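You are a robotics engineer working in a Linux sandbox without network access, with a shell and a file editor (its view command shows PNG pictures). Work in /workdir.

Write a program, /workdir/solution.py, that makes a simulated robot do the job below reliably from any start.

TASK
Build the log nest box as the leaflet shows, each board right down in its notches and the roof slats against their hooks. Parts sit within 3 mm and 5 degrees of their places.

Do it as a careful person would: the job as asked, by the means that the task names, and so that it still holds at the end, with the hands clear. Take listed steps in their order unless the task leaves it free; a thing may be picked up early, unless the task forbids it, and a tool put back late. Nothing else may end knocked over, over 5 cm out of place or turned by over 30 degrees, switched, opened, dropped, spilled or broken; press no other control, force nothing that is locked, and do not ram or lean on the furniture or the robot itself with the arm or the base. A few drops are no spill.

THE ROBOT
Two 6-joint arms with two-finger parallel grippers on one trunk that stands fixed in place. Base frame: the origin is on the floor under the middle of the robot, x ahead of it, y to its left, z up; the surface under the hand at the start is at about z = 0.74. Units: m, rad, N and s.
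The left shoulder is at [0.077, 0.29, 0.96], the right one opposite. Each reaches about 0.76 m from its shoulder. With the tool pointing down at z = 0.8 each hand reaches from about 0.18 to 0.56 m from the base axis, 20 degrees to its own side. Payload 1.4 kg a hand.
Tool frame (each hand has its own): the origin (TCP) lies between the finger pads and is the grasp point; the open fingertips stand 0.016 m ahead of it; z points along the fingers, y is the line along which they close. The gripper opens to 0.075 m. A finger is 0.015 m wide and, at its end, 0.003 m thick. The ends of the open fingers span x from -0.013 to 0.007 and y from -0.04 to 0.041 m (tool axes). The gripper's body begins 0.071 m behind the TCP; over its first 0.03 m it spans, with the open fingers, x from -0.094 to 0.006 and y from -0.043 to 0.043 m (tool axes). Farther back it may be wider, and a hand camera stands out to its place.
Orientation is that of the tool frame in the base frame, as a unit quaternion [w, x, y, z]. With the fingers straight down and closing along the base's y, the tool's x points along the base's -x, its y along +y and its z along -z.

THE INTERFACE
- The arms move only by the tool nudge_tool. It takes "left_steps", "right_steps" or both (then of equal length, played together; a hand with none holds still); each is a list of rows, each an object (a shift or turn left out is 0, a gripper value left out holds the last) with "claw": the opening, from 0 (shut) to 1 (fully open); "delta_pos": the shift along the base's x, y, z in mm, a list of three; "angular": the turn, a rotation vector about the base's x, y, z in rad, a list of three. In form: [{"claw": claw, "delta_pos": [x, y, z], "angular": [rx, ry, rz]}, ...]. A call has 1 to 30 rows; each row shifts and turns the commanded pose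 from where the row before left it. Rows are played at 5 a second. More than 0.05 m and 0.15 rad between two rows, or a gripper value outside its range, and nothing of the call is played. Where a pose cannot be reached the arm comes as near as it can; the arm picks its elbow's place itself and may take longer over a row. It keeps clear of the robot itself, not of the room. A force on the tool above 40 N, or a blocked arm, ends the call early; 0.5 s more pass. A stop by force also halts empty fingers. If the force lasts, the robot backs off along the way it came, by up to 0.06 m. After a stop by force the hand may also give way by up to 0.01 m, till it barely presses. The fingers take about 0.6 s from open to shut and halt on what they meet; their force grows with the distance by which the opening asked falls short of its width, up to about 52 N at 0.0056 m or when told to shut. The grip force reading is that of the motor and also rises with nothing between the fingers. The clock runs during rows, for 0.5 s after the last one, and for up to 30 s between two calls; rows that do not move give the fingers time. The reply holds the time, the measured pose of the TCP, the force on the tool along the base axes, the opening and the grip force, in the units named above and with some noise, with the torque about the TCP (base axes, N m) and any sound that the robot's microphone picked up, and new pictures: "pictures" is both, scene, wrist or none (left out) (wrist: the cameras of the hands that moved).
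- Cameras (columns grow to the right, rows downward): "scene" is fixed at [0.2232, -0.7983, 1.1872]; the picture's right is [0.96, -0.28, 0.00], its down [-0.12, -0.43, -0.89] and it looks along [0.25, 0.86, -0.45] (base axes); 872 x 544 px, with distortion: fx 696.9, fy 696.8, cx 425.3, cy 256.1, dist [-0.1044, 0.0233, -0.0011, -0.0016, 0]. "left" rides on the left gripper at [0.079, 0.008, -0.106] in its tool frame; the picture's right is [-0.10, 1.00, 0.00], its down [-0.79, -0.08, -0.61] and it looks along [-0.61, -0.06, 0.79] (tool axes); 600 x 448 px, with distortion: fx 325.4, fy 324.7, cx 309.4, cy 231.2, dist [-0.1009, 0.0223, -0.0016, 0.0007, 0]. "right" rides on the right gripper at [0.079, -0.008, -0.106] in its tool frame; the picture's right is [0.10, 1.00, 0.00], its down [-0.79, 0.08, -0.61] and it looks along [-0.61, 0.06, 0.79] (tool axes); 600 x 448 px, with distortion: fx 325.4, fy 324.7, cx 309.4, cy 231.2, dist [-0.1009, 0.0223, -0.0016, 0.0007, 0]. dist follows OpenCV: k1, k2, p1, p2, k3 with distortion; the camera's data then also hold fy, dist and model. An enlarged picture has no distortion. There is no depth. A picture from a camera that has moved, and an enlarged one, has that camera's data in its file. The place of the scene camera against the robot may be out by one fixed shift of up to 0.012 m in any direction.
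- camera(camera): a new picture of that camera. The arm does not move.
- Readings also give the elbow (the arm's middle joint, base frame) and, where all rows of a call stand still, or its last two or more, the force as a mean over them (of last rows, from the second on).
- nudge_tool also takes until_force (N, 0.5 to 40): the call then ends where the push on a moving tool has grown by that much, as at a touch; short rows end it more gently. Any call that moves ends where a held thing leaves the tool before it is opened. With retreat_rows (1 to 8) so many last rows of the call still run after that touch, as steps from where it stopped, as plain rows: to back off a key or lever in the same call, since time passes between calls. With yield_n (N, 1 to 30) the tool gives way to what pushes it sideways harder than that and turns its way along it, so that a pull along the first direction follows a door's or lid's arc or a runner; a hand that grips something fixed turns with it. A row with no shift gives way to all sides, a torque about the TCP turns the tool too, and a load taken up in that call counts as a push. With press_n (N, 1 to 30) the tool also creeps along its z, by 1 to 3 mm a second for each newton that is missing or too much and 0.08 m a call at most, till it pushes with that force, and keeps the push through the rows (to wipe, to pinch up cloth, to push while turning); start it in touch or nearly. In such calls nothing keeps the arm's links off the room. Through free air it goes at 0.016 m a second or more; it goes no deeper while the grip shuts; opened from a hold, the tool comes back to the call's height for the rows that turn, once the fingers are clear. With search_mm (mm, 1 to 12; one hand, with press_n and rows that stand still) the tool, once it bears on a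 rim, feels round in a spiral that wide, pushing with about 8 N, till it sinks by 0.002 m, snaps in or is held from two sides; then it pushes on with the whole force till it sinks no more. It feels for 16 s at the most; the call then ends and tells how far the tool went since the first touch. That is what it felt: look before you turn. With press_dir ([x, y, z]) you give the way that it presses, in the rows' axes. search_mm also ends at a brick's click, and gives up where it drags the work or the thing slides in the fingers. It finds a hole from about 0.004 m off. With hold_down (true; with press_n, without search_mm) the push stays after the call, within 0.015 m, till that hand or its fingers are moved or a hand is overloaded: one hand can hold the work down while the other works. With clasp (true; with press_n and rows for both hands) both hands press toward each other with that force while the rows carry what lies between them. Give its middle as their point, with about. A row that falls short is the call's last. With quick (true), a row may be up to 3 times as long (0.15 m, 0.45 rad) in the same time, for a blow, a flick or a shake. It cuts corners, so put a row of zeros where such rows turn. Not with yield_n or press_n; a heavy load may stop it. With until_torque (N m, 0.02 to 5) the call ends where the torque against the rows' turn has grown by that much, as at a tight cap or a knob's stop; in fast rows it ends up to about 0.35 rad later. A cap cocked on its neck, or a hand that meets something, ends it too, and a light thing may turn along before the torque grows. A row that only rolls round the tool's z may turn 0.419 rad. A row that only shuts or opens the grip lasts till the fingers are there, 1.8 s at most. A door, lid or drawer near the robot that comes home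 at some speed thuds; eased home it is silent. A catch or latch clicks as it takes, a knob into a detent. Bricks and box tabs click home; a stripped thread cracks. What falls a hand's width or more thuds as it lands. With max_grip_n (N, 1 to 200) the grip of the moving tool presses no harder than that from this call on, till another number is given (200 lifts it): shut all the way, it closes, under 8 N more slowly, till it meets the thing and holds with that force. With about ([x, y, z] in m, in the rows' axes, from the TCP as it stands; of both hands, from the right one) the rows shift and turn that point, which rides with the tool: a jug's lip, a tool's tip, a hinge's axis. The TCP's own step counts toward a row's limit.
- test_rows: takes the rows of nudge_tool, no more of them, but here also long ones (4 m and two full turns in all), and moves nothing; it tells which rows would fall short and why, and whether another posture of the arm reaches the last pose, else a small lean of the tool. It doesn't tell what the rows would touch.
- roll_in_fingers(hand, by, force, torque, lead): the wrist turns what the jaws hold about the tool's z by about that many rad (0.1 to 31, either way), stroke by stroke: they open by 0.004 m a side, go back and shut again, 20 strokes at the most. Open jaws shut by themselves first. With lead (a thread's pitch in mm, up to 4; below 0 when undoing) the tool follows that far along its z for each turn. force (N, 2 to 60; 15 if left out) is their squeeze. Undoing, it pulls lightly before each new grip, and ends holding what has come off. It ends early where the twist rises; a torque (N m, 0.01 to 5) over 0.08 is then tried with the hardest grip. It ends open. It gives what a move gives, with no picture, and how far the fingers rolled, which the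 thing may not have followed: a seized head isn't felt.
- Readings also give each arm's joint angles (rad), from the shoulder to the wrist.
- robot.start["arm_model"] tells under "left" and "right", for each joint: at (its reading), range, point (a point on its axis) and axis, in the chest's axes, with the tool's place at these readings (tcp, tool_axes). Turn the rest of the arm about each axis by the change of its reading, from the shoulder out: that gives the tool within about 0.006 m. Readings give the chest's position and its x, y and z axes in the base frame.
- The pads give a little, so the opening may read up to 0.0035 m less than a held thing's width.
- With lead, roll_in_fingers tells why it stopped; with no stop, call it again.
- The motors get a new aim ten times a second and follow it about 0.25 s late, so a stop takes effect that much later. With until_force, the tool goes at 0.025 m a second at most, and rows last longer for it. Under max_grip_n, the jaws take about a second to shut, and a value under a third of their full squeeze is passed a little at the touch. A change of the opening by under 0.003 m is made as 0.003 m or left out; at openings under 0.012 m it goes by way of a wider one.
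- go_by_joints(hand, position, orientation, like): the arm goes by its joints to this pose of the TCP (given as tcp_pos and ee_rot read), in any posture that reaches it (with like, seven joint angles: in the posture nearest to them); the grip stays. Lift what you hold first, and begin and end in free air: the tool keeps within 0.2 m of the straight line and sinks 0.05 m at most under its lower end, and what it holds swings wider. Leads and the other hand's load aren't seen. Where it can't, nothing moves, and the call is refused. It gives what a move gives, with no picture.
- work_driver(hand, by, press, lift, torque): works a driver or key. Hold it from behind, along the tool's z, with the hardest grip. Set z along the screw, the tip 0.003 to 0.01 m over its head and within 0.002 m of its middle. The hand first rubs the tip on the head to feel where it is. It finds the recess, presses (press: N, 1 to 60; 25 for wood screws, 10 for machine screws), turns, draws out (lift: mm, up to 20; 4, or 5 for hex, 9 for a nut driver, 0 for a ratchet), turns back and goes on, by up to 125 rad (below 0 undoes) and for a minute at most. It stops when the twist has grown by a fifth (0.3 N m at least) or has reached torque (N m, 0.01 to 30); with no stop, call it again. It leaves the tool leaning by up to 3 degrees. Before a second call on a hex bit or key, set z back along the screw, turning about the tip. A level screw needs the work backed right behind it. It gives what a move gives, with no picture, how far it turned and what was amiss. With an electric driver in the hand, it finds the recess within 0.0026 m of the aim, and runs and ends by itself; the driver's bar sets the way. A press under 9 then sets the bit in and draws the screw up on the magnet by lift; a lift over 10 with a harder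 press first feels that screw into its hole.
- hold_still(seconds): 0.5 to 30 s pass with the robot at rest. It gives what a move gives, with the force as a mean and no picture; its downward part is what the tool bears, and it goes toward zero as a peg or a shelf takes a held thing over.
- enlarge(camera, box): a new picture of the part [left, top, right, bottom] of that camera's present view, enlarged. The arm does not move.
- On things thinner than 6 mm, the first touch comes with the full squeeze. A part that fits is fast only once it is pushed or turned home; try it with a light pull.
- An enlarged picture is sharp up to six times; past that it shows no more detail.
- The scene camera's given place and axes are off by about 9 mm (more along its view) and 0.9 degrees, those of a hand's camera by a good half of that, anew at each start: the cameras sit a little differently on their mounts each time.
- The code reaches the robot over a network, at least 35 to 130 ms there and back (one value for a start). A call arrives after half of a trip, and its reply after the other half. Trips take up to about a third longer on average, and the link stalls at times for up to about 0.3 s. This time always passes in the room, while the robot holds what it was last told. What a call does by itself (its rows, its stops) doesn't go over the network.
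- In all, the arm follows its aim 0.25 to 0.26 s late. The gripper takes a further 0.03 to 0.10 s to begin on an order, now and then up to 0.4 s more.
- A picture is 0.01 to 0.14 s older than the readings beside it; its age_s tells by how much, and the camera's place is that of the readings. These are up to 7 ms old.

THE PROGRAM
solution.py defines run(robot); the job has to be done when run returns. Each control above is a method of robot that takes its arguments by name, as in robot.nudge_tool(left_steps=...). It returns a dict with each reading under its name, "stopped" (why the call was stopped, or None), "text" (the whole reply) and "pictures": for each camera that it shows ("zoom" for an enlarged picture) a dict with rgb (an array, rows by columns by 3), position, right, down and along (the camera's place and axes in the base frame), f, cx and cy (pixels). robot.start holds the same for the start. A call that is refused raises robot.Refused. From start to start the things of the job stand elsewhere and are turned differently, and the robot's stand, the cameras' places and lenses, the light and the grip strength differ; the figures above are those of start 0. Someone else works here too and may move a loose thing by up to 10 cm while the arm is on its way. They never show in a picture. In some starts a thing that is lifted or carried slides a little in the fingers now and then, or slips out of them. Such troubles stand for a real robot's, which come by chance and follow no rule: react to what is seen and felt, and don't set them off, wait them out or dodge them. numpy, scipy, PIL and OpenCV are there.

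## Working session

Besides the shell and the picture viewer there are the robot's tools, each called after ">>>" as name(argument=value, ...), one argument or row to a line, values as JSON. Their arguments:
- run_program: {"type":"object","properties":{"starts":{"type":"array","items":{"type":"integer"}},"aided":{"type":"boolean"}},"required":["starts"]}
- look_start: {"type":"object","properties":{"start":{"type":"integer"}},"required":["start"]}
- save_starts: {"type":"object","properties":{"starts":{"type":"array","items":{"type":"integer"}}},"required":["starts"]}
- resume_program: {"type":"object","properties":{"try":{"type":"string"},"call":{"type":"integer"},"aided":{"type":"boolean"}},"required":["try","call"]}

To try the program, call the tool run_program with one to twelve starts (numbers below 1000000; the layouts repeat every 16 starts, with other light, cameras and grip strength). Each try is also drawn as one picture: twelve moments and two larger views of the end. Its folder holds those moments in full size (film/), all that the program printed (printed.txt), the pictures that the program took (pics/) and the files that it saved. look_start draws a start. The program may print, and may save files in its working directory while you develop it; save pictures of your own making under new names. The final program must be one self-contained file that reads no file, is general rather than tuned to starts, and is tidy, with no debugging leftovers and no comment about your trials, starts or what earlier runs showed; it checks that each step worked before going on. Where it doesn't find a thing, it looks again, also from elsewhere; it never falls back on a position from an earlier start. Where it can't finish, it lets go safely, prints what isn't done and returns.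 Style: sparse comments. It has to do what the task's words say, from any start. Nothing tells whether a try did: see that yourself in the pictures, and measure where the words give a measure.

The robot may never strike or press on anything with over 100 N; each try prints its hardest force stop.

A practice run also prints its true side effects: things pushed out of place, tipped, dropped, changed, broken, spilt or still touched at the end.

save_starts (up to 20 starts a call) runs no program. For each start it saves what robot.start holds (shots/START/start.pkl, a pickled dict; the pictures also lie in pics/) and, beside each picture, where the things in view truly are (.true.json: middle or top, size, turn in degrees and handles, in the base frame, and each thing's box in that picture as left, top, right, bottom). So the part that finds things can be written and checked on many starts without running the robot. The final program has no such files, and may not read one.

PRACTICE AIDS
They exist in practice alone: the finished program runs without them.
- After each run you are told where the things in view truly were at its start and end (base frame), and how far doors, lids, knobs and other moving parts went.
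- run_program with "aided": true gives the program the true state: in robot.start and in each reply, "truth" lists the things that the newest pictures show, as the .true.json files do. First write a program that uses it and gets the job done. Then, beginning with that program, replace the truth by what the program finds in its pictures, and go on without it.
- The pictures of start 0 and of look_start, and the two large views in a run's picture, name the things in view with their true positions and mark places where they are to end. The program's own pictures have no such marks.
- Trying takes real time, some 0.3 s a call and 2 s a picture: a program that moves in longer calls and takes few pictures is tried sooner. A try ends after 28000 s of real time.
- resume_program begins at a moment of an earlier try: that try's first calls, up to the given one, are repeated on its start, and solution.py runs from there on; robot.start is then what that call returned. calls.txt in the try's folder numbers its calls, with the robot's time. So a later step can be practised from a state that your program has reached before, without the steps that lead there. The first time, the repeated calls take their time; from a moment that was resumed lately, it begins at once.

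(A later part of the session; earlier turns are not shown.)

```bash
cd /workdir && sed -n 1561,1990p solution.py
```

```text
        for part in some:
            points = apply(part.T, np.outer((-0.05, 0, 0.05), X))[None] - sites[:, None, :3, 3]
            room = np.linalg.norm(np.maximum(np.abs(points @ sites[:, :3, :2]) - FLOOR.high[:2], 0), axis=2).min(1)
            total += 8 * (np.maximum((0.045 if shape is BOARD else 0.075) - room, 0) / 0.025) ** 2
    return total


def closeness(shape, local, gap):
    """What each twin pose and grasp costs a second hand for its nearness to one that holds the part at `local`."""
    meets = tool_poses(shape, local, GRASPS[shape] + ENDS[shape])
    hand = make_hand(round(GRASPS[shape][0].opening / MM))
    first = [Body(make_hand(round(gap / MM) + 12), backed(np.eye(4), way)) for way in (0, HOVER)]
    apart = np.min([clearance(hand, backed(meets.reshape(-1, 4, 4), way), first) for way in (0, HOVER)], 0)
    return np.where(apart > 0.016, 150 * (0.03 - apart), np.inf).reshape(meets.shape[:2])


@functools.lru_cache(None)
def passes(shape):
    return np.array([closeness(shape, inv(g.tool), g.width).min(0) + g.cost + HANDOVER for g in ENDS[shape]])


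def hold_costs(shape, places):
    """Adds to each arm's costs of placing by each grasp those of holding the part at an end and passing it on."""
    costs = np.c_[places, np.full((2, len(ENDS[shape])), np.inf)]
    for _ in range(3):
        costs = np.c_[places, (passes(shape) + costs[::-1, None]).min(2)]
    return costs


def find_meeting(giver, taker, shape, local, costs, obstacles, peril):
    """Where one hand can pass a part that it holds at `local` to the other: the cost, its pose there, and the new hold."""
    grasps = GRASPS[shape] + ENDS[shape]
    meets, hand = tool_poses(shape, local, grasps), make_hand(round(grasps[0].opening / MM))
    spots = RANDOM.uniform([0.3, -0.22, 0.88], [0.5, 0.22, 1.08], (16000, 3))
    poses = pose(spots, Rotation.from_quat(RANDOM.standard_normal((len(spots), 4))).as_matrix())
    poses = poses[giver.slack(poses) > 0.025]
    options, risks = [], peril(poses @ local) + 5 * (poses[:, 2, 3] - 0.9)
    for twin, g in zip(*np.unravel_index(np.argsort(costs, None)[:24], costs.shape)):
        ends = [(giver, poses), (taker, poses @ meets[twin, g])]
        slack = np.min([arm.slack(backed(T, way)) for arm, T in ends for way in (0, HOVER)], 0)
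        total = costs[twin, g] + risks + 25 * np.maximum(0.07 - slack, 0)
        total += sum(T[:, 2, 2] + 1 + arm.reluctance(T) for arm, T in ends)
        options += [(total[k], twin, g, k) for k in np.flatnonzero((slack > 0.025) & np.isfinite(total))]
    for cost, twin, g, k in sorted(options)[:150]:
        mine, yours = (np.array([T, backed(T, 2 * HOVER)]) for T in (poses[k], poses[k] @ meets[twin, g]))
        room = [room_for(giver, hand, mine, obstacles + taker.bodies(yours[0])[1:]), clearance(shape, mine @ local, obstacles),
                room_for(taker, hand, yours, obstacles + giver.bodies(mine[0])[1:])]
        if np.min(room) > 0.025 and lowest(hand, np.r_[mine, yours]).min() > MAT + 0.08:
            return cost, poses[k], Hold(taker, grasps[g], shape.twins[twin])
    return np.inf, None, None


def viewpoints(arm, spot, distances, tilts, count):
    """Random tool poses from which the camera looks at a spot past the fingers."""
    angles = RANDOM.uniform([-math.pi, tilts[0], -math.pi], [math.pi, tilts[1], math.pi], (count, 3))
    R = Rotation.from_euler("ZYZ", angles).as_matrix()
    eyes = spot + RANDOM.uniform(*distances, (count, 1)) * R[:, :, 2]
    return pose(eyes, R) @ DOWN @ turn(X * -18 * DEG) @ inv(arm.camera.local)


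def best_viewpoint(arm, tools, costs, obstacles):
    hand, costs = make_hand(75), costs + arm.reluctance(tools) + 0.15 * np.linalg.norm(arm.joints_for(tools)[0] - arm.q, axis=1)
    free = (arm.slack(tools) > 0.012) & (lowest(hand, tools) > MAT + 0.1) & (overreach(hand, tools) == 0)
    usable = np.flatnonzero(free & np.isfinite(costs))
    usable = usable[np.argsort(costs[usable])[:80]]
    usable = usable[room_for(arm, hand, tools[usable], obstacles) > 0.025] if len(usable) else usable
    return (costs[usable[0]], tools[usable[0]]) if len(usable) else (np.inf, None)


def find_vantage(arm, spot, distance, obstacles):
    """The cost of looking steeply down on a spot from a new place, and the tool's pose for it."""
    tools = viewpoints(arm, spot, (distance, 1.5 * distance), (0, 0.8), 3000)
    back = (tools @ arm.camera.local)[:, :3, 3] - spot
    ranges = np.linalg.norm(back, axis=1)
    hidden = (cast(spot + 0.02 * Z, back, obstacles)[1] >= 0) * (spot[2] < MAT + 0.04)
    stale = np.exp(-np.sum((back + spot - arm.camera.T[:3, 3]) ** 2, 1) / 0.07 ** 2)
    costs = 2 * np.arccos(back[:, 2] / ranges) ** 2 + 2 * ranges / distance + 2 * hidden + stale
    return best_viewpoint(arm, tools, costs, obstacles)


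def find_outlook(arm, part, obstacles):
    """A tool pose, well off to the arm's own side, from which the camera sees all of a part at a low angle, and not end on."""
    points = apply(part.T, part.shape.corners)
    spot = points.mean(0)
    tools = np.concatenate([[arm.T], viewpoints(arm, spot, (0.3, 0.54), (0.85, 1.3), 20000)])
    cameras = tools @ arm.camera.local
    rays, back = (points - cameras[:, None, :3, 3]) @ cameras[:, :3, :3], cameras[:, :3, 3] - spot
    framed = np.all(np.abs(rays[..., :2] + [0, 0.35] * rays[..., 2:]) < [0.85, 0.32] * rays[..., 2:], (1, 2))
    aside = arm.sign * (tools[:, 1, 3] - spot[1])
    rise, flank = [Z, np.cross(Z, part.T[:3, 0])] @ back.T / np.linalg.norm(back, axis=1)
    costs = 25 * (rise - 0.4) ** 2 + 12 * np.maximum(0.4 - np.abs(flank), 0)
    costs += 15 * np.maximum(0.34 - aside, 0) + 25 * np.maximum(0.06 - arm.slack(tools), 0)
    costs[0] -= 2
    return best_viewpoint(arm, tools, np.where(framed & (aside > 0.12), costs, np.inf), obstacles)[1]


def find_route(arm, goal, hand, obstacles, inland, tries=0):
    """Stations on a short way to the goal that keeps the hand and what it holds clear of everything."""
    def room(poses):
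        space, low = room_for(arm, hand, poses, obstacles), lowest(hand, poses)
        if arm.held:
            carried = poses @ arm.held.local
            space = np.minimum(space, clearance(arm.held.shape, carried, obstacles))
            low = np.minimum(low, lowest(arm.held.shape, carried))
        return space, low

    @functools.lru_cache(None)
    def clear(i, j):
        poses = arm.poses_for(np.linspace(joints[i], joints[j], 2 + int(lengths[i, j] * 2.5)))
        gone = np.linalg.norm((poses[:, None] - ends)[..., :2, :] @ [0.06, 0, 0, 1], axis=2)
        space, low = room(poses)
        return (np.all(space > np.minimum(0.022 - 0.003 * tries, (end_space - 0.002 + 0.3 * gone).min(1)))
                and np.all(low > np.minimum(MAT + 0.07 - 0.008 * tries, (end_low - 0.004 + 0.5 * gone).min(1))))

    ends = np.array([arm.T, goal])
    end_space, end_low = room(ends)
    nodes = [away(T, way) for T in ends for way in (0.03, 0.06, 0.1) for away in (raised, backed)]
    detours = RANDOM.uniform([-0.6, 0, 0, -0.03, -0.1], [1.6, 1, 0.2, 0.1, 0.6], (240 + 100 * tries, 5))
    for share, straight, lift, pull, tilt in detours:
        shares = np.clip([1 - share, share], 0, 1)
        T = arm.poses_for(shares @ arm.joints_for(ends)[0])
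        T[:3, 3] += straight * (shares @ ends[:, :3, 3] - T[:3, 3])
        out = (T[:3, 3] - arm.chain.point[0]) * [1, 1, 0]
        jitter = tries * RANDOM.standard_normal(6) * [0.015, 0.015, 0.015, 0.08, 0.08, 0.15]
        nodes.append(nudged(T, np.r_[lift * Z - pull * out / norm(out), tilt * np.cross(out, Z) / norm(out)] + jitter))
    nodes = np.array(nodes)
    if arm.held:
        nodes = nodes[inland(nodes @ arm.held.local) > min(0.06, *inland(ends @ arm.held.local)) - 0.01 - 0.03 * tries]
    nodes = np.concatenate([ends, nodes[arm.slack(nodes, 0.002) > 0.004]])
    nodes = nodes[room(nodes)[0] >= min(0.02, end_space.min())][:76]
    joints = arm.joints_for(nodes)[0]
    lengths = 1 + np.linalg.norm((joints[:, None] - joints) * [10, 9, 8, 6, 6, 5], axis=2)
    for _ in range(300):
        before = shortest_path(lengths, indices=1, return_predecessors=True)[1]
        if before[0] < 0:
            break
        path = [0]
        while path[-1] != 1:
            path.append(before[path[-1]])
        blocked = next((leg for leg in zip(path, path[1:]) if not clear(*leg)), None)
        if blocked is None:
            return nodes[path[1:]]
        lengths[blocked] = lengths[blocked[::-1]] = np.inf
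    if tries < 4:
        return find_route(arm, goal, hand, obstacles, inland, tries + 1)
    raise Slipped(f"no clear way for the {arm.side} hand")


# ---------------------------------------------------------------- the job

ENTRY, JUT, PATIENCE, SIDEWAYS = 0.032, 0.0016, 14, (0, 1, 3, 4, 5)
LOOKOUTS = [(0.30, 0.12, 0.97, -25, 0), (0.42, 0.16, 0.97, -40, -10), (0.44, 0.36, 0.97, 20, -10), (0.26, 0.36, 0.97, 0, 0)]
REST = (0.22, 0.5, 0.97, 45, 0)
SPOTS = [np.array([x, y, MAT]) for x in (0.27, 0.42, 0.57) for y in np.arange(-0.42, 0.43, 0.14)]
AROUND = 0.08 * np.array([0 * X, -X, Y, X, -Y])
NEARBY = np.array(list(itertools.product(np.arange(-3, 4) * 0.7 * MM, repeat=2)))


def stance(arm, x, y, z, yaw, lean):
    return level(x, arm.sign * y, z, arm.sign * yaw * DEG) @ DOWN @ turn(Y * lean * DEG)


def misfit(part, slot):
    """How a part on the floor is off its slot, in the slot's axes, and the twin pose that it is nearest to."""
    errors = [difference(inv(slot.local) @ part.local @ twin, np.eye(4)) for twin in part.shape.twins]
    k = np.argmin([norm(e[3:]) for e in errors])
    return errors[k], part.shape.twins[k]


def unseated(part):
    error = misfit(part, part.slot)[0]
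    return norm(error[:3]) > 0.005 or norm(error[3:]) > 4 * DEG


@contextlib.contextmanager
def attempt(arm, tool):
    """Makes the arm reluctant to go for this tool pose again if what follows fails."""
    try:
        yield
    except Slipped:
        arm.setbacks.append(tool)
        raise


class Builder:
    def __init__(self, robot):
        self.robot, self.bench = robot, Bench(robot)
        self.arms, self.belief, self.look = self.bench.arms, self.bench.belief, self.bench.look

    @property
    def floor(self):
        return max((p for p in self.bench.parts if p.shape is FLOOR), key=lambda p: p.trust, default=None)

    def sitting(self, slot):
        return next((p for p in self.bench.parts if p.slot is slot), None)

    def open_slots(self):
        return [slot for slot in SLOTS if not self.sitting(slot)]

    def loose(self, *shapes):
        return [p for p in self.bench.parts if p.shape in (shapes or PICKUPS) and not p.slot and p.trust > SEEN]

    def obstacles(self, *apart):
        return [p for p in self.bench.parts if not isinstance(p.parent, Arm) and p not in apart]

    def walls(self):
        return [self.floor] + [p for p in self.bench.parts if p.slot and p.shape is not SLAT]

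    def coming(self, shape, stages=9):
        """What will have been added to the house, within so many stages, before a part of this shape has its turn."""
        if not self.floor or shape is FLOOR:
            return []
        slots = list(itertools.takewhile(lambda s: s.shape is not shape, self.open_slots()))
        return [Body(s.shape, self.floor.T @ s.local) for s in slots if s.stage < slots[0].stage + stages]

    # ------------------------------------------------------------ going and looking

    def travel(self, arm, goal, gap=None):
        hand, other = make_hand(round(max(arm.gap, gap or 0) / MM)), self.bench.other(arm)
        obstacles = self.obstacles() + other.bodies(other.T) + [other.held] * bool(other.held)
        stopped = arm.move(*find_route(arm, goal, hand, obstacles, self.bench.inland), gap=gap)
        if arm.held:
            self.belief.blur(arm.held, scatter((2, 0.1, 2), (0.3, 3, 0.2)))
            self.check_hold(arm)
        if stopped:
            raise Slipped(f"the {arm.side} arm was stopped: {stopped}")

    def park(self, arm):
        if norm(arm.T[:3, 3] - stance(arm, *REST)[:3, 3]) > 0.03:
            self.travel(arm, stance(arm, *REST))

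    def make_way(self, arm, *places):
        """Parks the other arm unless it is well to its own side of these places."""
        other = self.bench.other(arm)
        if any(other.sign * (other.T[1, 3] - T[1, 3]) < 0.22 for T in places):
            self.park(other)

    def watch(self, arm, part):
        """Looks at a part that one hand works on with the other hand's camera, which shows what the first cannot: depth."""
        other = self.bench.other(arm)
        tool = find_outlook(other, part, self.obstacles() + arm.bodies(arm.T))
        if tool is None:
            return False
        if norm(tool - other.T) > 0:
            try:
                self.travel(other, tool, 0.075)
            except Slipped:
                other.setbacks.append(tool)
                return False
        return self.bench.watch(other, part)

    def survey(self):
        for arm in self.arms:
            self.look(arm, fingers=True)
        for arm in self.arms:
            self.park(self.bench.other(arm))
            for lookout in LOOKOUTS:
                with contextlib.suppress(Slipped):
                    self.travel(arm, stance(arm, *lookout))
                self.look(arm, search=True, fingers=True)
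        self.bench.prune()
        self.bench.last_lost, self.bench.checked = np.array([0.6, 0, MAT]), 2 * self.bench.parts

    def inspect(self, spot, nearest=0.23, focus=None):
        """Looks at a spot from close by with the hand that is better placed for it."""
        for distance in (nearest, 0.33, 0.2):
            views = [find_vantage(arm, spot, distance, self.obstacles()) + (arm,) for arm in self.arms]
            _, tool, arm = min(views, key=lambda v: v[0] + 3 * bool(v[2].held))
            if tool is not None:
                self.park(self.bench.other(arm))
                self.travel(arm, tool, None if arm.held else 0.075)
                self.look(arm, search=True, focus=focus)
                return

    def confirm(self):
        """Looks at newly found parts from elsewhere, since one picture says little of their height and tilt."""
        for _ in range(5):
            fresh = [p for p in self.obstacles() if not p.parent and self.bench.checked.count(p) < 1 + (p.trust < SURE)]
            for part in fresh[:1]:
                self.bench.checked.append(part)
                if abs(lowest(part.shape, part.T) - MAT) > MM or tumbled(part.shape, part.T):
                    self.belief.blur(part, scatter(2, 4))
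                self.inspect(apply(part.T, part.shape.corners).mean(0), focus=part)

    def search(self):
        """Looks over the table until no part is missing, beginning all round where one was lost."""
        first, self.bench.last_lost = self.bench.last_lost, None
        spots = SPOTS if first is None else [*(np.r_[first[:2], MAT] + AROUND), *sorted(SPOTS, key=lambda s: norm(s - first))]
        for spot in spots:
            self.confirm()
            if not self.bench.missing():
                break
            self.inspect(spot, 0.27)
        self.bench.prune()
        self.bench.last_lost = None

    # ------------------------------------------------------------ taking and letting go

    def check_hold(self, arm):
        if arm.gap < arm.width - 0.005:
            part, arm.held = arm.held, None
            self.bench.forget(part)
            raise Slipped(f"a {part.shape.name} slipped out of the {arm.side} hand")

    def reach(self, hold, part, away):
        """Goes to a part, looks at it once more, and sets the fingers at it. Returns the tool's goal."""
        arm, grasp, twin = hold
        planned = part.T @ twin @ grasp.tool
        with attempt(arm, planned):
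            self.travel(arm, away(planned, HOVER), grasp.opening)
        tool = planned
        for _ in range(3):
            seen = self.look(arm, focus=part)
            before, tool = tool, part.T @ twin @ grasp.tool
            if part not in seen or norm((tool - before)[:3, 3]) < 0.003:
                break
        with attempt(arm, tool):
            if part not in seen:
                raise Slipped(f"the {part.shape.name} is not where it was")
        if norm(difference(tool, planned)[:3]) > 0.012 or norm(difference(tool, planned)[3:]) > 8 * DEG:
            raise Slipped(f"the {part.shape.name} has moved")
        stopped = arm.glide(away(tool, 0.03), away(tool, 0.011))
        for gain in (1.0, 0.8):
            if not stopped and 0.0012 < arm.miss(tool) < 0.025:
                arm.allow_for_lag(gain)
                stopped = arm.glide(tool)
        return tool

    def grasp(self, hold, part, away):
        arm, grasp, twin = hold
        tool = self.reach(hold, part, away)
        with attempt(arm, tool):
            there = arm.miss(tool) < 0.002 or part in self.look(arm, focus=part)
            error = difference(inv(arm.T) @ part.T @ twin, inv(grasp.tool))
            if there and arm.miss(part.T @ twin @ grasp.tool) < 0.006:
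                arm.grip(0)
            if not -0.004 < arm.gap - grasp.width < 0.003:
                arm.grip(grasp.opening)
                arm.allow_for_lag(0, SIDEWAYS)
                arm.glide(away(arm.T, HOVER))
                raise Slipped(f"the fingers missed the {part.shape.name}")
        local = nudged(inv(grasp.tool), error * [1, 0, 1, 0.3, 1, 0])
        self.bench.attach(part, arm, local, scatter((1.5, 0.3, 1.5), (1, 1.5, 0.4)))
        arm.held, arm.width, part.doubts, part.slot = part, arm.gap, 0, None

    def take(self, hold, part):
        self.make_way(hold.arm, part.T)
        self.grasp(hold, part, raised)
        hold.arm.glide(raised(hold.arm.T, HOVER + 0.002))
        self.check_hold(hold.arm)

    def meeting(self, giver, part, local, gap, places):
        """Plans to pass a part on, given each arm's costs of placing it."""
        taker, shape = self.bench.other(giver), part.shape
        costs = closeness(shape, local, gap) + hold_costs(shape, places)[self.arms.index(taker)]
        if np.isinf(costs).all():
            return np.inf, None, None
        return find_meeting(giver, taker, shape, local, costs, self.obstacles(part), self.bench.peril)

    def hand_over(self, giver, tool, hold):
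        part = giver.held
        self.make_way(giver, tool)
        with attempt(giver, tool):
            self.travel(giver, tool)
            self.look(giver)
            self.grasp(hold, part, backed)
        giver.held = None
        giver.grip(giver.width + 0.009)
        giver.glide(backed(giver.T, 1.5 * HOVER))
        self.belief.blur(part, scatter((2, 0.1, 2), (0.3, 3, 0.2)))
        self.park(giver)

    def release(self, arm, parent, margin, covariance):
        part, arm.held = arm.held, None
        self.bench.attach(part, parent, inv(parent.T) @ part.T if parent else part.T, covariance)
        arm.grip(arm.width + margin)
        arm.glide(*[raised(shift(z=0.003) @ arm.T, height) for height in (0, HOVER)])
        return part

    def set_down(self, arm, T):
        """Stands what the hand holds on the mat."""
        self.make_way(arm, T)
        with attempt(arm, T @ inv(arm.held.local)):
            self.travel(arm, raised(T @ inv(arm.held.local), HOVER))
        self.look(arm)
        tool = T @ inv(arm.held.local)
        arm.line_up(tool, (28, 20, 14))
        arm.glide(raised(tool, -0.003), step=0.006)
        self.check_hold(arm)
        part = self.release(arm, None, 0.016, scatter((4, 4, 2), (1.5, 1.5, 2)))
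        self.look(arm, focus=part)

    def put_aside(self, arm):
        """Lays what the hand holds on a free part of the mat, if it can within reach of both hands."""
        part, other, obstacles = arm.held, self.bench.other(arm), self.obstacles() + self.coming(arm.held.shape)
        sites = sites_on_mat(np.arange(0.3, 0.53, 0.025), np.arange(-0.35, 0.36, 0.025), np.arange(0, 360, 20))
        poses = (sites[:, None, None] @ np.array(part.shape.rests)[:, None] @ part.shape.twins).reshape(-1, 4, 4)
        tools = poses @ inv(part.local)
        costs = strain(arm, tools, 0.008) + 4 * (tools[:, 2, 2] + 1) + 5 * np.abs(poses[:, 1, 3]) + 2 * self.bench.peril(poses)
        poses, tools, costs = (a[np.isfinite(costs)] for a in (poses, tools, costs))
        costs += 6 * (1 - self.bench.bare(part, poses))
        some = np.flatnonzero(clearance(part.shape, poses, obstacles) > 0.015)
        if not len(some):
            raise Slipped(f"there is no room to lay the {part.shape.name} down")
        some = some[np.argsort(costs[some])]
        some = np.r_[some[:300], RANDOM.permutation(some[300:])[:300]]
        costs[some] += np.minimum(crowding(arm, arm.width + 0.02, tools[some], obstacles, MAT - 0.006), HOPELESS)
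        some = some[np.argsort(costs[some])[:30]]
        costs[some] += [min(grasp_costs(other, part.shape, T, obstacles).min(), 4) for T in poses[some]]
        self.set_down(arm, poses[some[costs[some].argmin()]])

    def shoves(self, part):
        """The ways to push a part, each with its cost and that of taking the part afterwards."""
        shape, obstacles = part.shape, self.obstacles(part)
        for side, table in SHOVES.items():
            starts = np.array([grasp_costs(arm, shape, part.T, self.obstacles(), table) for arm in self.arms])
            for (k, twin), way in itertools.product(enumerate(shape.twins), (0.03, 0.05, 0.075, 0.1, 0.14)):
                path = np.array([pushed(part.T @ twin, side, w) @ part.T for w in np.linspace(0, way, 5)])
                room = clearance(shape, path, obstacles)
                if np.isinf(starts[:, k]).all() or room.min() < min(room[0], 0) - 0.004:
                    continue
                stuck = 12 + 150 * max(0.25 - norm((path[-1] - self.floor.T)[:2, 3]), 0)
                end = shape.settled(path[-1]) if room[-1] > 0.008 else path[-1]
                after = min(grasp_costs(arm, shape, end, bodies, PICKUPS).min() + more
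                            for arm in self.arms for bodies, more in ((obstacles, 0), ([], stuck)))
                after += 20 * way + 2000 * max(0.01 - self.bench.inland(path[-1] @ shape.twins @ shift(0.07)).min(), 0)
                for arm, costs in zip(self.arms, starts[:, k]):
                    best = {shape: [table[shape][g] for g in np.argsort(costs)[:30]]}
                    costs = np.sort(costs)[:30] + sum(0.3 * grasp_costs(arm, shape, T, obstacles, best)[k] for T in path[2::2])
                    yield after + costs.min(), Hold(arm, best[shape][costs.argmin()], twin), part, side, way
```

```bash
cd /workdir && sed -n 1991,2400p solution.py
```

```text
    def shove(self, parts):
        """Pushes one of some parts that are hemmed in to where it can be taken, or at least away from the house."""
        low = [part for part in parts if lowest(part.shape, part.T) < MAT + 0.03]
        options = [option for part in low for option in self.shoves(part) if option[0] < 2 * HOPELESS]
        if not options:
            raise Slipped(f"no {parts[0].shape.name} can be taken")
        _, hold, part, side, way = min(options, key=lambda option: option[0])
        arm = hold.arm
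        self.make_way(arm, part.T)
        tool = self.reach(hold, part, raised)
        T, far = part.T @ hold.twin, way + clearance(arm.hand.shape, [tool], [part])[0]
        arm.glide(*[pushed(T, side, w) @ tool for w in np.linspace(0, far, 5)], step=0.008)
        arm.glide(raised(pushed(T, side, far - 0.008) @ tool, HOVER))
        if tumbled(part.shape, part.T):
            return self.bench.forget(part)
        self.bench.attach(part, None, pushed(T, side, way) @ part.T, scatter((8, 8, 0.5), (0.5, 0.5, 7)))
        self.look(arm)

    def sited(self):
        off = difference(self.floor.T, self.bench.site) * [1, 1, 1, 0.5, 0.5, 0.05]
        return norm(off) <= 0.012 or len(self.bench.family(self.floor)) > 1

    def site_floor(self):
        """Moves the floor to where both arms can build on it, unless it lies well enough."""
        floor = self.floor
        askew = floor.T[2, 2] < math.cos(1.3 * DEG)
        if not askew:
            self.bench.chart_under(floor)
        sites = sites_on_mat(np.arange(0.27, 0.5, 0.01), np.arange(-0.12, 0.13, 0.01), np.arange(0, 180, 7.5))
        clutter = 1500 * (1 - np.concatenate([self.bench.bare(floor, some) for some in np.array_split(sites, 20)]))
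        some = np.argsort(clutter + RANDOM.uniform(0, 3, len(sites)))[:400]
        some = some[clearance(FLOOR, sites[some], self.obstacles(floor)) > 0.008]
        sites = np.concatenate([[floor.T], sites[some]])
        picks = [grasp_costs(arm, FLOOR, floor.T, self.obstacles(floor)) for arm in self.arms]
        places = [reach_costs(arm, FLOOR, sites) for arm in self.arms]
        ways = np.array([a[:, None] + b[:, None] for a, b in zip(picks, places)]).swapaxes(0, 1)
        costs = site_costs(self.arms, sites, self.loose())
        costs += np.r_[200 * askew, 4 + clutter[some] + 0.5 * ways[1:].min((1, 2, 3, 4))]
        best = costs.argmin()
        if best:
            a, pick, place, g = np.unravel_index(ways[best].argmin(), ways[best].shape)
            self.take(Hold(self.arms[a], GRASPS[FLOOR][g], FLOOR.twins[pick]), floor)
            self.set_down(self.arms[a], sites[best] @ FLOOR.twins[place])
        self.bench.site = sites[best] @ FLOOR.twins[place] if best else floor.T

    # ------------------------------------------------------------ fitting parts into the house

    def supports(self, slot):
        """The two parts that a slot's part rests on."""
        return [p for p in self.bench.parts if p.slot and p.slot.stage == min(slot.stage - 1, 5)]

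    def seat(self, slot):
        """The slot's pose, following the play in the notches of the parts under it."""
        moved = np.zeros((2, 3))
        for part in itertools.filterfalse(unseated, self.supports(slot)):
            due, found = (inv(slot.local) @ T for T in (part.slot.local, part.local @ misfit(part, part.slot)[1]))
            end = int(due[0, 3] > 0)
            joint = np.array([0.104 * end - 0.052, 0, -0.015 * (slot.shape is BOARD)])
            moved[end] = apply(found @ inv(due), joint) - joint
        along, across = moved.mean(0)[:2] * [0.4 if slot.shape is SLAT else 1, 1]
        return self.floor.T @ slot.local @ level(along, across, 0, (moved[1, 1] - moved[0, 1]) / 0.104)

    def reseat(self):
        """Parts that were seen pressed out of their seats mostly fall back. Expects them there again, and returns them."""
        parts = [p for p in self.bench.parts if p.slot and unseated(p)]
        for part in parts:
            self.bench.attach(part, part.parent, part.slot.local, scatter(1.5, 1.5))
        return parts

    def sway(self):
        """Allows for the house to have leant and twisted within the play of its notches."""
        shares = {p: min(p.local[2, 3] / 0.115, 1.2) for p in self.bench.family(self.floor)[1:]}
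        self.belief.sway(shares, scatter((0.8, 0.8, 0), (0, 0, 0.4)))

    def look_after_touch(self, arm, part, slot):
        self.reseat()
        self.sway()
        self.belief.blur(self.floor, scatter((0.7, 0.7, 0), (0, 0, 0.3)))
        for lower in self.supports(slot):
            self.belief.blur(lower, scatter((0.3, 0.4, 0.2), (0.8, 0.1, 0.2), lower.local))
        if arm.held:
            self.check_hold(arm)
            self.belief.blur(arm.held, scatter((1, 0.1, 1), (0.3, 1.5, 0.2)))
        floor = self.floor
        arm.flex(1, 0.4)
        self.look(arm)
        if floor is not self.floor:
            raise Slipped("the floor is not where it was")
        self.watch(arm, part)

    def verify(self, part, slot):
        """Marks a part as fitted if it lies in its seat; looks again from elsewhere before saying that it does not."""
        for again in range(3):
            if again:
                self.belief.blur(part, scatter(2.5, 2))
                self.inspect(part.T[:3, 3] + RANDOM.uniform(-0.03, 0.03, 3))
            off = difference(inv(self.seat(slot)) @ part.T @ misfit(part, slot)[1], np.eye(4)) + [0, 0, 1.5 * MM, 0, 0, 0]
            if not part.doubts and np.all(np.abs(off) < [0.003, 0.0025, 0.0037, 3.5 * DEG, 2 * DEG, 2 * DEG]):
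                part.slot = slot
                return
        part.slot = None
        raise Slipped(f"the {part.shape.name} does not sit right")

    def placing_costs(self, arm, slot):
        """For each twin pose of the held part."""
        tools = self.floor.T @ slot.local @ arm.held.shape.twins @ inv(arm.held.local)
        return strain(arm, tools, -0.003) + np.minimum(crowding(arm, arm.width + 0.009, tools, self.walls(), least=0), 15)

    def approach(self, arm, tool):
        """Brings the held part close over its seat, once both have been seen."""
        part, floor = arm.held, self.floor
        self.travel(arm, tool(HOVER))
        for height in (ENTRY, None):
            seen = part in self.look(arm)
            if height:
                self.belief.blur(part, scatter((3, 0.1, 3), (0.3, 3, 0.2)))
            seen |= self.watch(arm, part)
            self.check_hold(arm)
            if not seen or floor.doubts or floor is not self.floor:
                raise Slipped(f"the {part.shape.name} or the house is not where it should be")
            if np.isinf(strain(arm, tool(0), -0.004)):
                raise Slipped(f"the {part.shape.name} cannot be set in as it is held")
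            if height:
                arm.allow_for_lag(0.8)
                arm.glide(tool(height))
        for heights in ((28, 26, 24, 22), (19, 17), (14, 12)):
            arm.line_up(tool(0), heights)

    def wriggle(self, arm, tool):
        """Lowers the held part lightly. For as long as it stands on a rim, twists it to and fro and steers it to its place."""
        local = arm.held.local
        for angle in (0, 2, -2, 3, -3, 3, -3, 4, -4):
            stopped = arm.glide(tool @ local @ turn(Z * angle * DEG) @ inv(local), step=0.02 if angle else 0.006)
            off = (arm.held.T - tool @ local)[:3, 3]
            if stopped or off[2] < 0.006 or norm(off[:2]) > 0.006:
                break
            arm.trim[:2] -= 0.6 * off[:2]

    def press_home(self, arm, slot, tool):
        """Lowers the held part. Where it catches on a rim, eases it up and tries a little to the side."""
        part, misses, engaged, aside = arm.held, [], 0, (0, 0)
        while len(misses) < 7:
            if part.shape is not SLAT:
                self.wriggle(arm, tool(0, aside))
            arm.glide(tool(-0.004 if part.shape is SLAT else -0.007, aside), step=0.006)
            self.look_after_touch(arm, part, slot)
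            off = difference(inv(tool(0) @ part.local) @ part.T, np.eye(4))
            height = off[2] + 0.05 * abs(off[4])
            engaged += height < 0.0065
            if self.floor.doubts or norm(off[:2]) > 0.007:
                break
            if engaged > 2 or height < 0.003 and (part.shape is not SLAT or abs(off[0] - 0.5 * MM) < 1.2 * MM):
                return
            misses.append(off[:2])
            costs = [(norm(a) / 0.0015) ** 2 + sum(2.5 * 0.5 ** (norm(a - m) / MM) ** 2 for m in misses) for a in NEARBY]
            aside = NEARBY[np.argmin(costs)]
            arm.allow_for_lag(0.9, SIDEWAYS)
            arm.glide(*[tool(height + 0.01, aside)] * 2, step=0.008)
        arm.allow_for_lag(0.5, SIDEWAYS)
        arm.glide(raised(arm.T, HOVER - min(height, 0.02)))
        raise Slipped(f"the {part.shape.name} would not go down")

    def square(self, arm, slot):
        """Draws the house upright, within the play of its notches, by the part that is still held."""
        lean, start = (arm.held.T - self.floor.T @ slot.local)[:3, 3] * [1, 1, 0], arm.T
        arm.allow_for_lag(0, SIDEWAYS)
        for push in (0.0015, 0.003, 0.0045):
            if norm(lean) > 0.0008 and (lean + (arm.T - start)[:3, 3]) @ lean > 0.0002 * norm(lean):
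                arm.glide(pose(-lean * (1 + push / norm(lean)) - 0.002 * Z) @ start)

    def place(self, arm, slot):
        part = arm.held
        twin = part.shape.twins[self.placing_costs(arm, slot).argmin()]
        aim = shift(y=slot.spare) @ twin @ shift(-0.5 * MM if part.shape is SLAT else 0.2 * MM)

        def tool(height, aside=(0, 0)):
            return raised(self.seat(slot) @ aim @ shift(*aside) @ inv(part.local), height)

        self.make_way(arm, tool(0))
        with attempt(arm, tool(0)):
            self.approach(arm, tool)
            self.press_home(arm, slot, tool)
        if part.shape is SLAT:
            self.release(arm, self.floor, 0.009, scatter((1.2, 3, 1.2), 1.2, slot.local))
            part.correct(np.r_[-misfit(part, slot)[0][1] * slot.local[:3, 1], 0, 0, 0])
        else:
            self.square(arm, slot)
            self.release(arm, self.floor, 0.016, scatter(1.2, 1.2))
        self.look_after_touch(arm, part, slot)
        if part.shape is SLAT and not part.doubts and 0.0026 < abs(misfit(part, slot)[0][0]) < 0.015:
            self.tap(part, slot)
            self.look_after_touch(arm, part, slot)
        self.verify(part, slot)

    def tap(self, part, slot):
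        """Pushes in the end of a slat that sticks out, a little at a time, and never much further than it stuck out."""
        error, twin = misfit(part, slot)
        twin = twin @ SLAT.twins[int(error[0] > 0)]
        table = TAPS if part.taps < 3 else SHOVES[0]
        costs = np.sum([[grasp_costs(arm, SLAT, part.T @ twin @ shift(way), obstacles, table)[0] for arm in self.arms]
                        for way, obstacles in ((0, self.obstacles()), (0.008, self.walls()))], 0)
        part.taps += 1
        if np.isinf(costs.min()):
            return
        a, g = np.unravel_index(costs.argmin(), costs.shape)
        arm, toward = self.arms[a], (part.T @ twin)[:3, 0]
        self.make_way(arm, part.T)
        start = self.reach(Hold(arm, table[SLAT][g], twin), part, raised)
        touch, way = clearance(arm.hand.shape, [start], [part])[0], -0.002
        while way < abs(error[0]) + 0.003:
            arm.allow_for_lag(0.8)
            arm.glide(pose((touch + way) * toward) @ start, step=0.004)
            self.belief.blur(part, scatter((1.5, 0.2, 0.1), 0.1, part.local))
            arm.flex(0.3, 0.1)
            left = (part.parent.T @ slot.local - part.T)[:3, 3] @ toward if part in self.look(arm) else 0
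            if not 0.0008 < left < abs(error[0]) + 0.003:
                break
            way += min(0.7 * left, 0.0015)
        arm.allow_for_lag(0, SIDEWAYS)
        arm.glide(pose(-0.003 * toward) @ start, step=0.006)
        arm.glide(raised(pose(-0.005 * toward) @ start, HOVER))

    def choose(self, slots, parts):
        """The next slot to fill, the part for it, and each arm's costs of picking and placing it."""
        shape, stage, floor = slots[0].shape, slots[0].stage, self.floor
        slots = [s for k, s in enumerate(slots) if s.stage == stage or s.shape is shape and k < len(parts)]
        picks = [np.array([grasp_costs(arm, shape, p.T, self.obstacles(p), PICKUPS) for p in parts]) for arm in self.arms]
        places = [np.array([grasp_costs(arm, shape, floor.T @ s.local, self.walls()) if s.stage == stage
                            else reach_costs(arm, shape, floor.T @ s.local) for s in slots]) for arm in self.arms]
        near = np.array([max(0.4 - norm(p.T[:2, 3] - floor.T[:2, 3]), 0) + 3 * tumbled(shape, p.T) for p in parts])
        costs = transfer_costs([c.min(1) for c in picks], [c.min(1) for c in places])
        due = np.array([s.stage == stage for s in slots])
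        dread = np.outer(near, [2 * s.stage - 20 for s in slots]) + 9 * HOPELESS * (costs >= HOPELESS) * due
        pairs = [(i, j) for i, j in zip(*linear_sum_assignment(costs + dread)) if due[j] and costs[i, j] < HOPELESS]
        if not pairs:
            return None
        i, j = max(pairs, key=lambda pair: near[pair[0]])
        return slots[j], parts[i], [c[i] for c in picks], [c[j].min(0) for c in places]

    def fill(self, slot, part, picks, places):
        """Takes a part so that it can go straight to its slot, or else to the other hand."""
        grasps, picks, count = PICKUPS[part.shape], np.array(picks), len(GRASPS[part.shape])
        onward = np.full(picks.shape[::2], 5 * HANDOVER)
        onward[:, :count] = np.minimum(places, 4 * HANDOVER)
        for a, g in zip(*np.unravel_index(np.argsort(picks.min(1), None)[:60], onward.shape)):
            if picks[a, :, g].min() + HANDOVER + 1 < (picks.min(1) + onward).min():
                meeting = self.meeting(self.arms[a], part, inv(grasps[g].tool), grasps[g].width, places)
                onward[a, g] = min(onward[a, g], HANDOVER + 0.5 * meeting[0])
        costs = picks + onward[:, None]
        a, twin, g = np.unravel_index(costs.argmin(), costs.shape)
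        self.take(Hold(self.arms[a], grasps[g], part.shape.twins[twin]), part)
        self.deliver(self.arms[a], [slot])

    def deliver(self, arm, slots):
        """Fits the held part into one of these slots if this hold will do; else passes it on, or lays it down."""
        part = arm.held
        slots = [s for s in slots if s.shape is part.shape]
        if slots:
            costs = [self.placing_costs(arm, s).min() for s in slots]
            places = [np.min([grasp_costs(a, part.shape, self.floor.T @ s.local, self.walls()) for s in slots], (0, 1))
                      for a in self.arms if min(costs) > HANDOVER]
            if min(costs) < np.min(places, initial=HOPELESS) + HANDOVER + 1:
                return self.place(arm, slots[np.argmin(costs)])
            self.look(arm)
            _, tool, hold = self.meeting(arm, part, part.local, arm.gap, places)
            if hold:
                return self.hand_over(arm, tool, hold)
        self.put_aside(arm)

    def remove(self, part):
        """Takes a part in the easiest way and lays it down where there is room."""
        costs = np.array([grasp_costs(arm, part.shape, part.T, self.obstacles(part), PICKUPS) for arm in self.arms])
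        if np.isinf(costs.min()):
            return self.shove([part])
        a, twin, g = np.unravel_index(costs.argmin(), costs.shape)
        self.take(Hold(self.arms[a], PICKUPS[part.shape][g], part.shape.twins[twin]), part)
        self.put_aside(self.arms[a])

    def threatened(self, part):
        """Whether the growing house is about to put a part out of reach."""
        coming = self.coming(part.shape, 1)
        if not coming or norm(part.T[:2, 3] - self.floor.T[:2, 3]) > 0.24:
            return False
        now, later = (np.min([grasp_costs(arm, part.shape, part.T, self.obstacles(part) + more, PICKUPS) for arm in self.arms])
                      for more in ([], coming))
        return later > max(now + 0.5, 3.2)

    def fetch(self, slots, parts):
        urgent = next(filter(self.threatened, self.loose()), None)
        if urgent:
            return self.remove(urgent)
        for _ in range(2):
            choice = self.choose(slots, parts)
            if choice:
                return self.fill(*choice)
            self.inspect(RANDOM.choice(parts).T[:3, 3])
            if not self.floor or not set(parts) <= set(self.loose()):
                return
        self.shove(parts)

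    def astray(self, part):
        """Whether a part lies in the way of the building, or on the house without a seat or over an empty one."""
        if part.parent:
            return not part.slot or any(part.slot.stage > s.stage for s in self.open_slots())
        if self.floor in (None, part) or not tumbled(part.shape, part.T):
            return False
        points = apply(inv(self.floor.T) @ part.T, part.shape.skin)
        return np.abs(points[:, :2]).max(1).min() < 0.05 or clearance(part.shape, [part.T], self.coming(None))[0] < 0.006

    def strays(self):
        return sorted(filter(self.astray, self.obstacles()), key=lambda p: (bool(p.slot), -KIT.index(p.shape), -p.T[2, 3]))

    def doubted(self):
        return [p for p in self.obstacles() if p.doubts and not self.bench.buried(p)]

    def step(self):
        for part in self.reseat():
            self.inspect(part.T[:3, 3])
            self.verify(part, part.slot)
        holding, slots, strays = [arm for arm in self.arms if arm.held], self.open_slots(), self.strays()
        if self.doubted():
            part = max(self.doubted(), key=lambda p: p.T[2, 3])
            self.inspect(part.T[:3, 3])
            if part.doubts > (3 if part.parent else 7):
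                self.bench.forget(part)
        elif holding:
            self.deliver(holding[0], [s for s in slots if s.stage == slots[0].stage and self.floor and not strays])
        elif not slots:
            for part in self.jutting():
                self.tap(part, part.slot)
        elif self.bench.last_lost is not None:
            self.search()
        elif strays and (strays[1:] or strays[0].slot or strays[0].shape is not slots[0].shape):
            self.remove(strays[0])
        elif not self.floor or not self.loose(slots[0].shape):
            self.search()
            if not self.floor or not self.loose(slots[0].shape):
                raise Slipped(f"no {slots[0].shape.name if self.floor else FLOOR.name} was found")
        elif not self.sited():
            self.site_floor()
        else:
            self.fetch(slots, strays or self.loose(slots[0].shape))

    def jutting(self):
        slats = [p for p in self.bench.parts if p.slot and p.shape is SLAT]
        return [p for p in slats if abs(misfit(p, p.slot)[0][0]) > JUT + 0.3 * MM * p.taps]

    def faults(self):
        """The slots whose parts are not known to be in their places."""
        unsure, parts = self.doubted() + self.jutting(), map(self.sitting, SLOTS)
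        return [slot for slot, p in zip(SLOTS, parts) if not p or unseated(p) or p in unsure or p.parent in unsure]

    def whole(self):
        """Whether every part is in its place, once the house has been looked over from above and from both sides."""
        for side in (-1, 1):
            if not self.open_slots():
                for part in self.bench.family(self.floor):
                    if part.shape is SLAT and side < 0:
                        self.belief.blur(part, scatter((1, 0.3, 0.2), 0.1, part.local))
                self.inspect(apply(self.floor.T, [0.03 * side, 0, 0.15]))
        if not self.open_slots():
            self.sway()
            for arm in self.arms:
                self.watch(arm, Body(HOUSE, self.floor.T @ shift(z=0.095)))
        return not self.faults()

    def build(self):
        """Works on until the house is whole, or until many steps in a row have not brought it further."""
        fewest, patience = len(SLOTS), PATIENCE
        while patience:
            patience -= 1
            try:
                if self.whole():
                    return
                self.step()
            except Exception as trouble:
                print(trouble)
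            if len(self.open_slots()) < fewest:
                fewest, patience = len(self.open_slots()), PATIENCE

    def lower(self, arm):
        """Brings what the hand holds straight down onto whatever is under it."""
        height = lowest(arm.held.shape, arm.held.T) - MAT
        arm.glide(shift(z=-height) @ arm.T, step=0.006, until_force=15)
        self.release(arm, None, 0.016, ANYHOW)

    def wind_up(self):
        """Lays down what is still held, takes the hands away and tells what is left undone."""
        for arm in sorted(self.arms, key=lambda a: bool(a.held)):
            for action in [self.put_aside] * 3 + [self.lower] + [self.park] * 2:
                    if arm.held or action == self.park:
                        action(arm)
        left = collections.Counter(slot.shape.name for slot in self.faults())
        print("Not in place: " + ", ".join(f"{n} {name}" for name, n in left.items()) if left else "The nest box is built.")


def run(robot):
    builder = Builder(robot)
    try:
        builder.survey()
        builder.build()
    finally:
        builder.wind_up()
```

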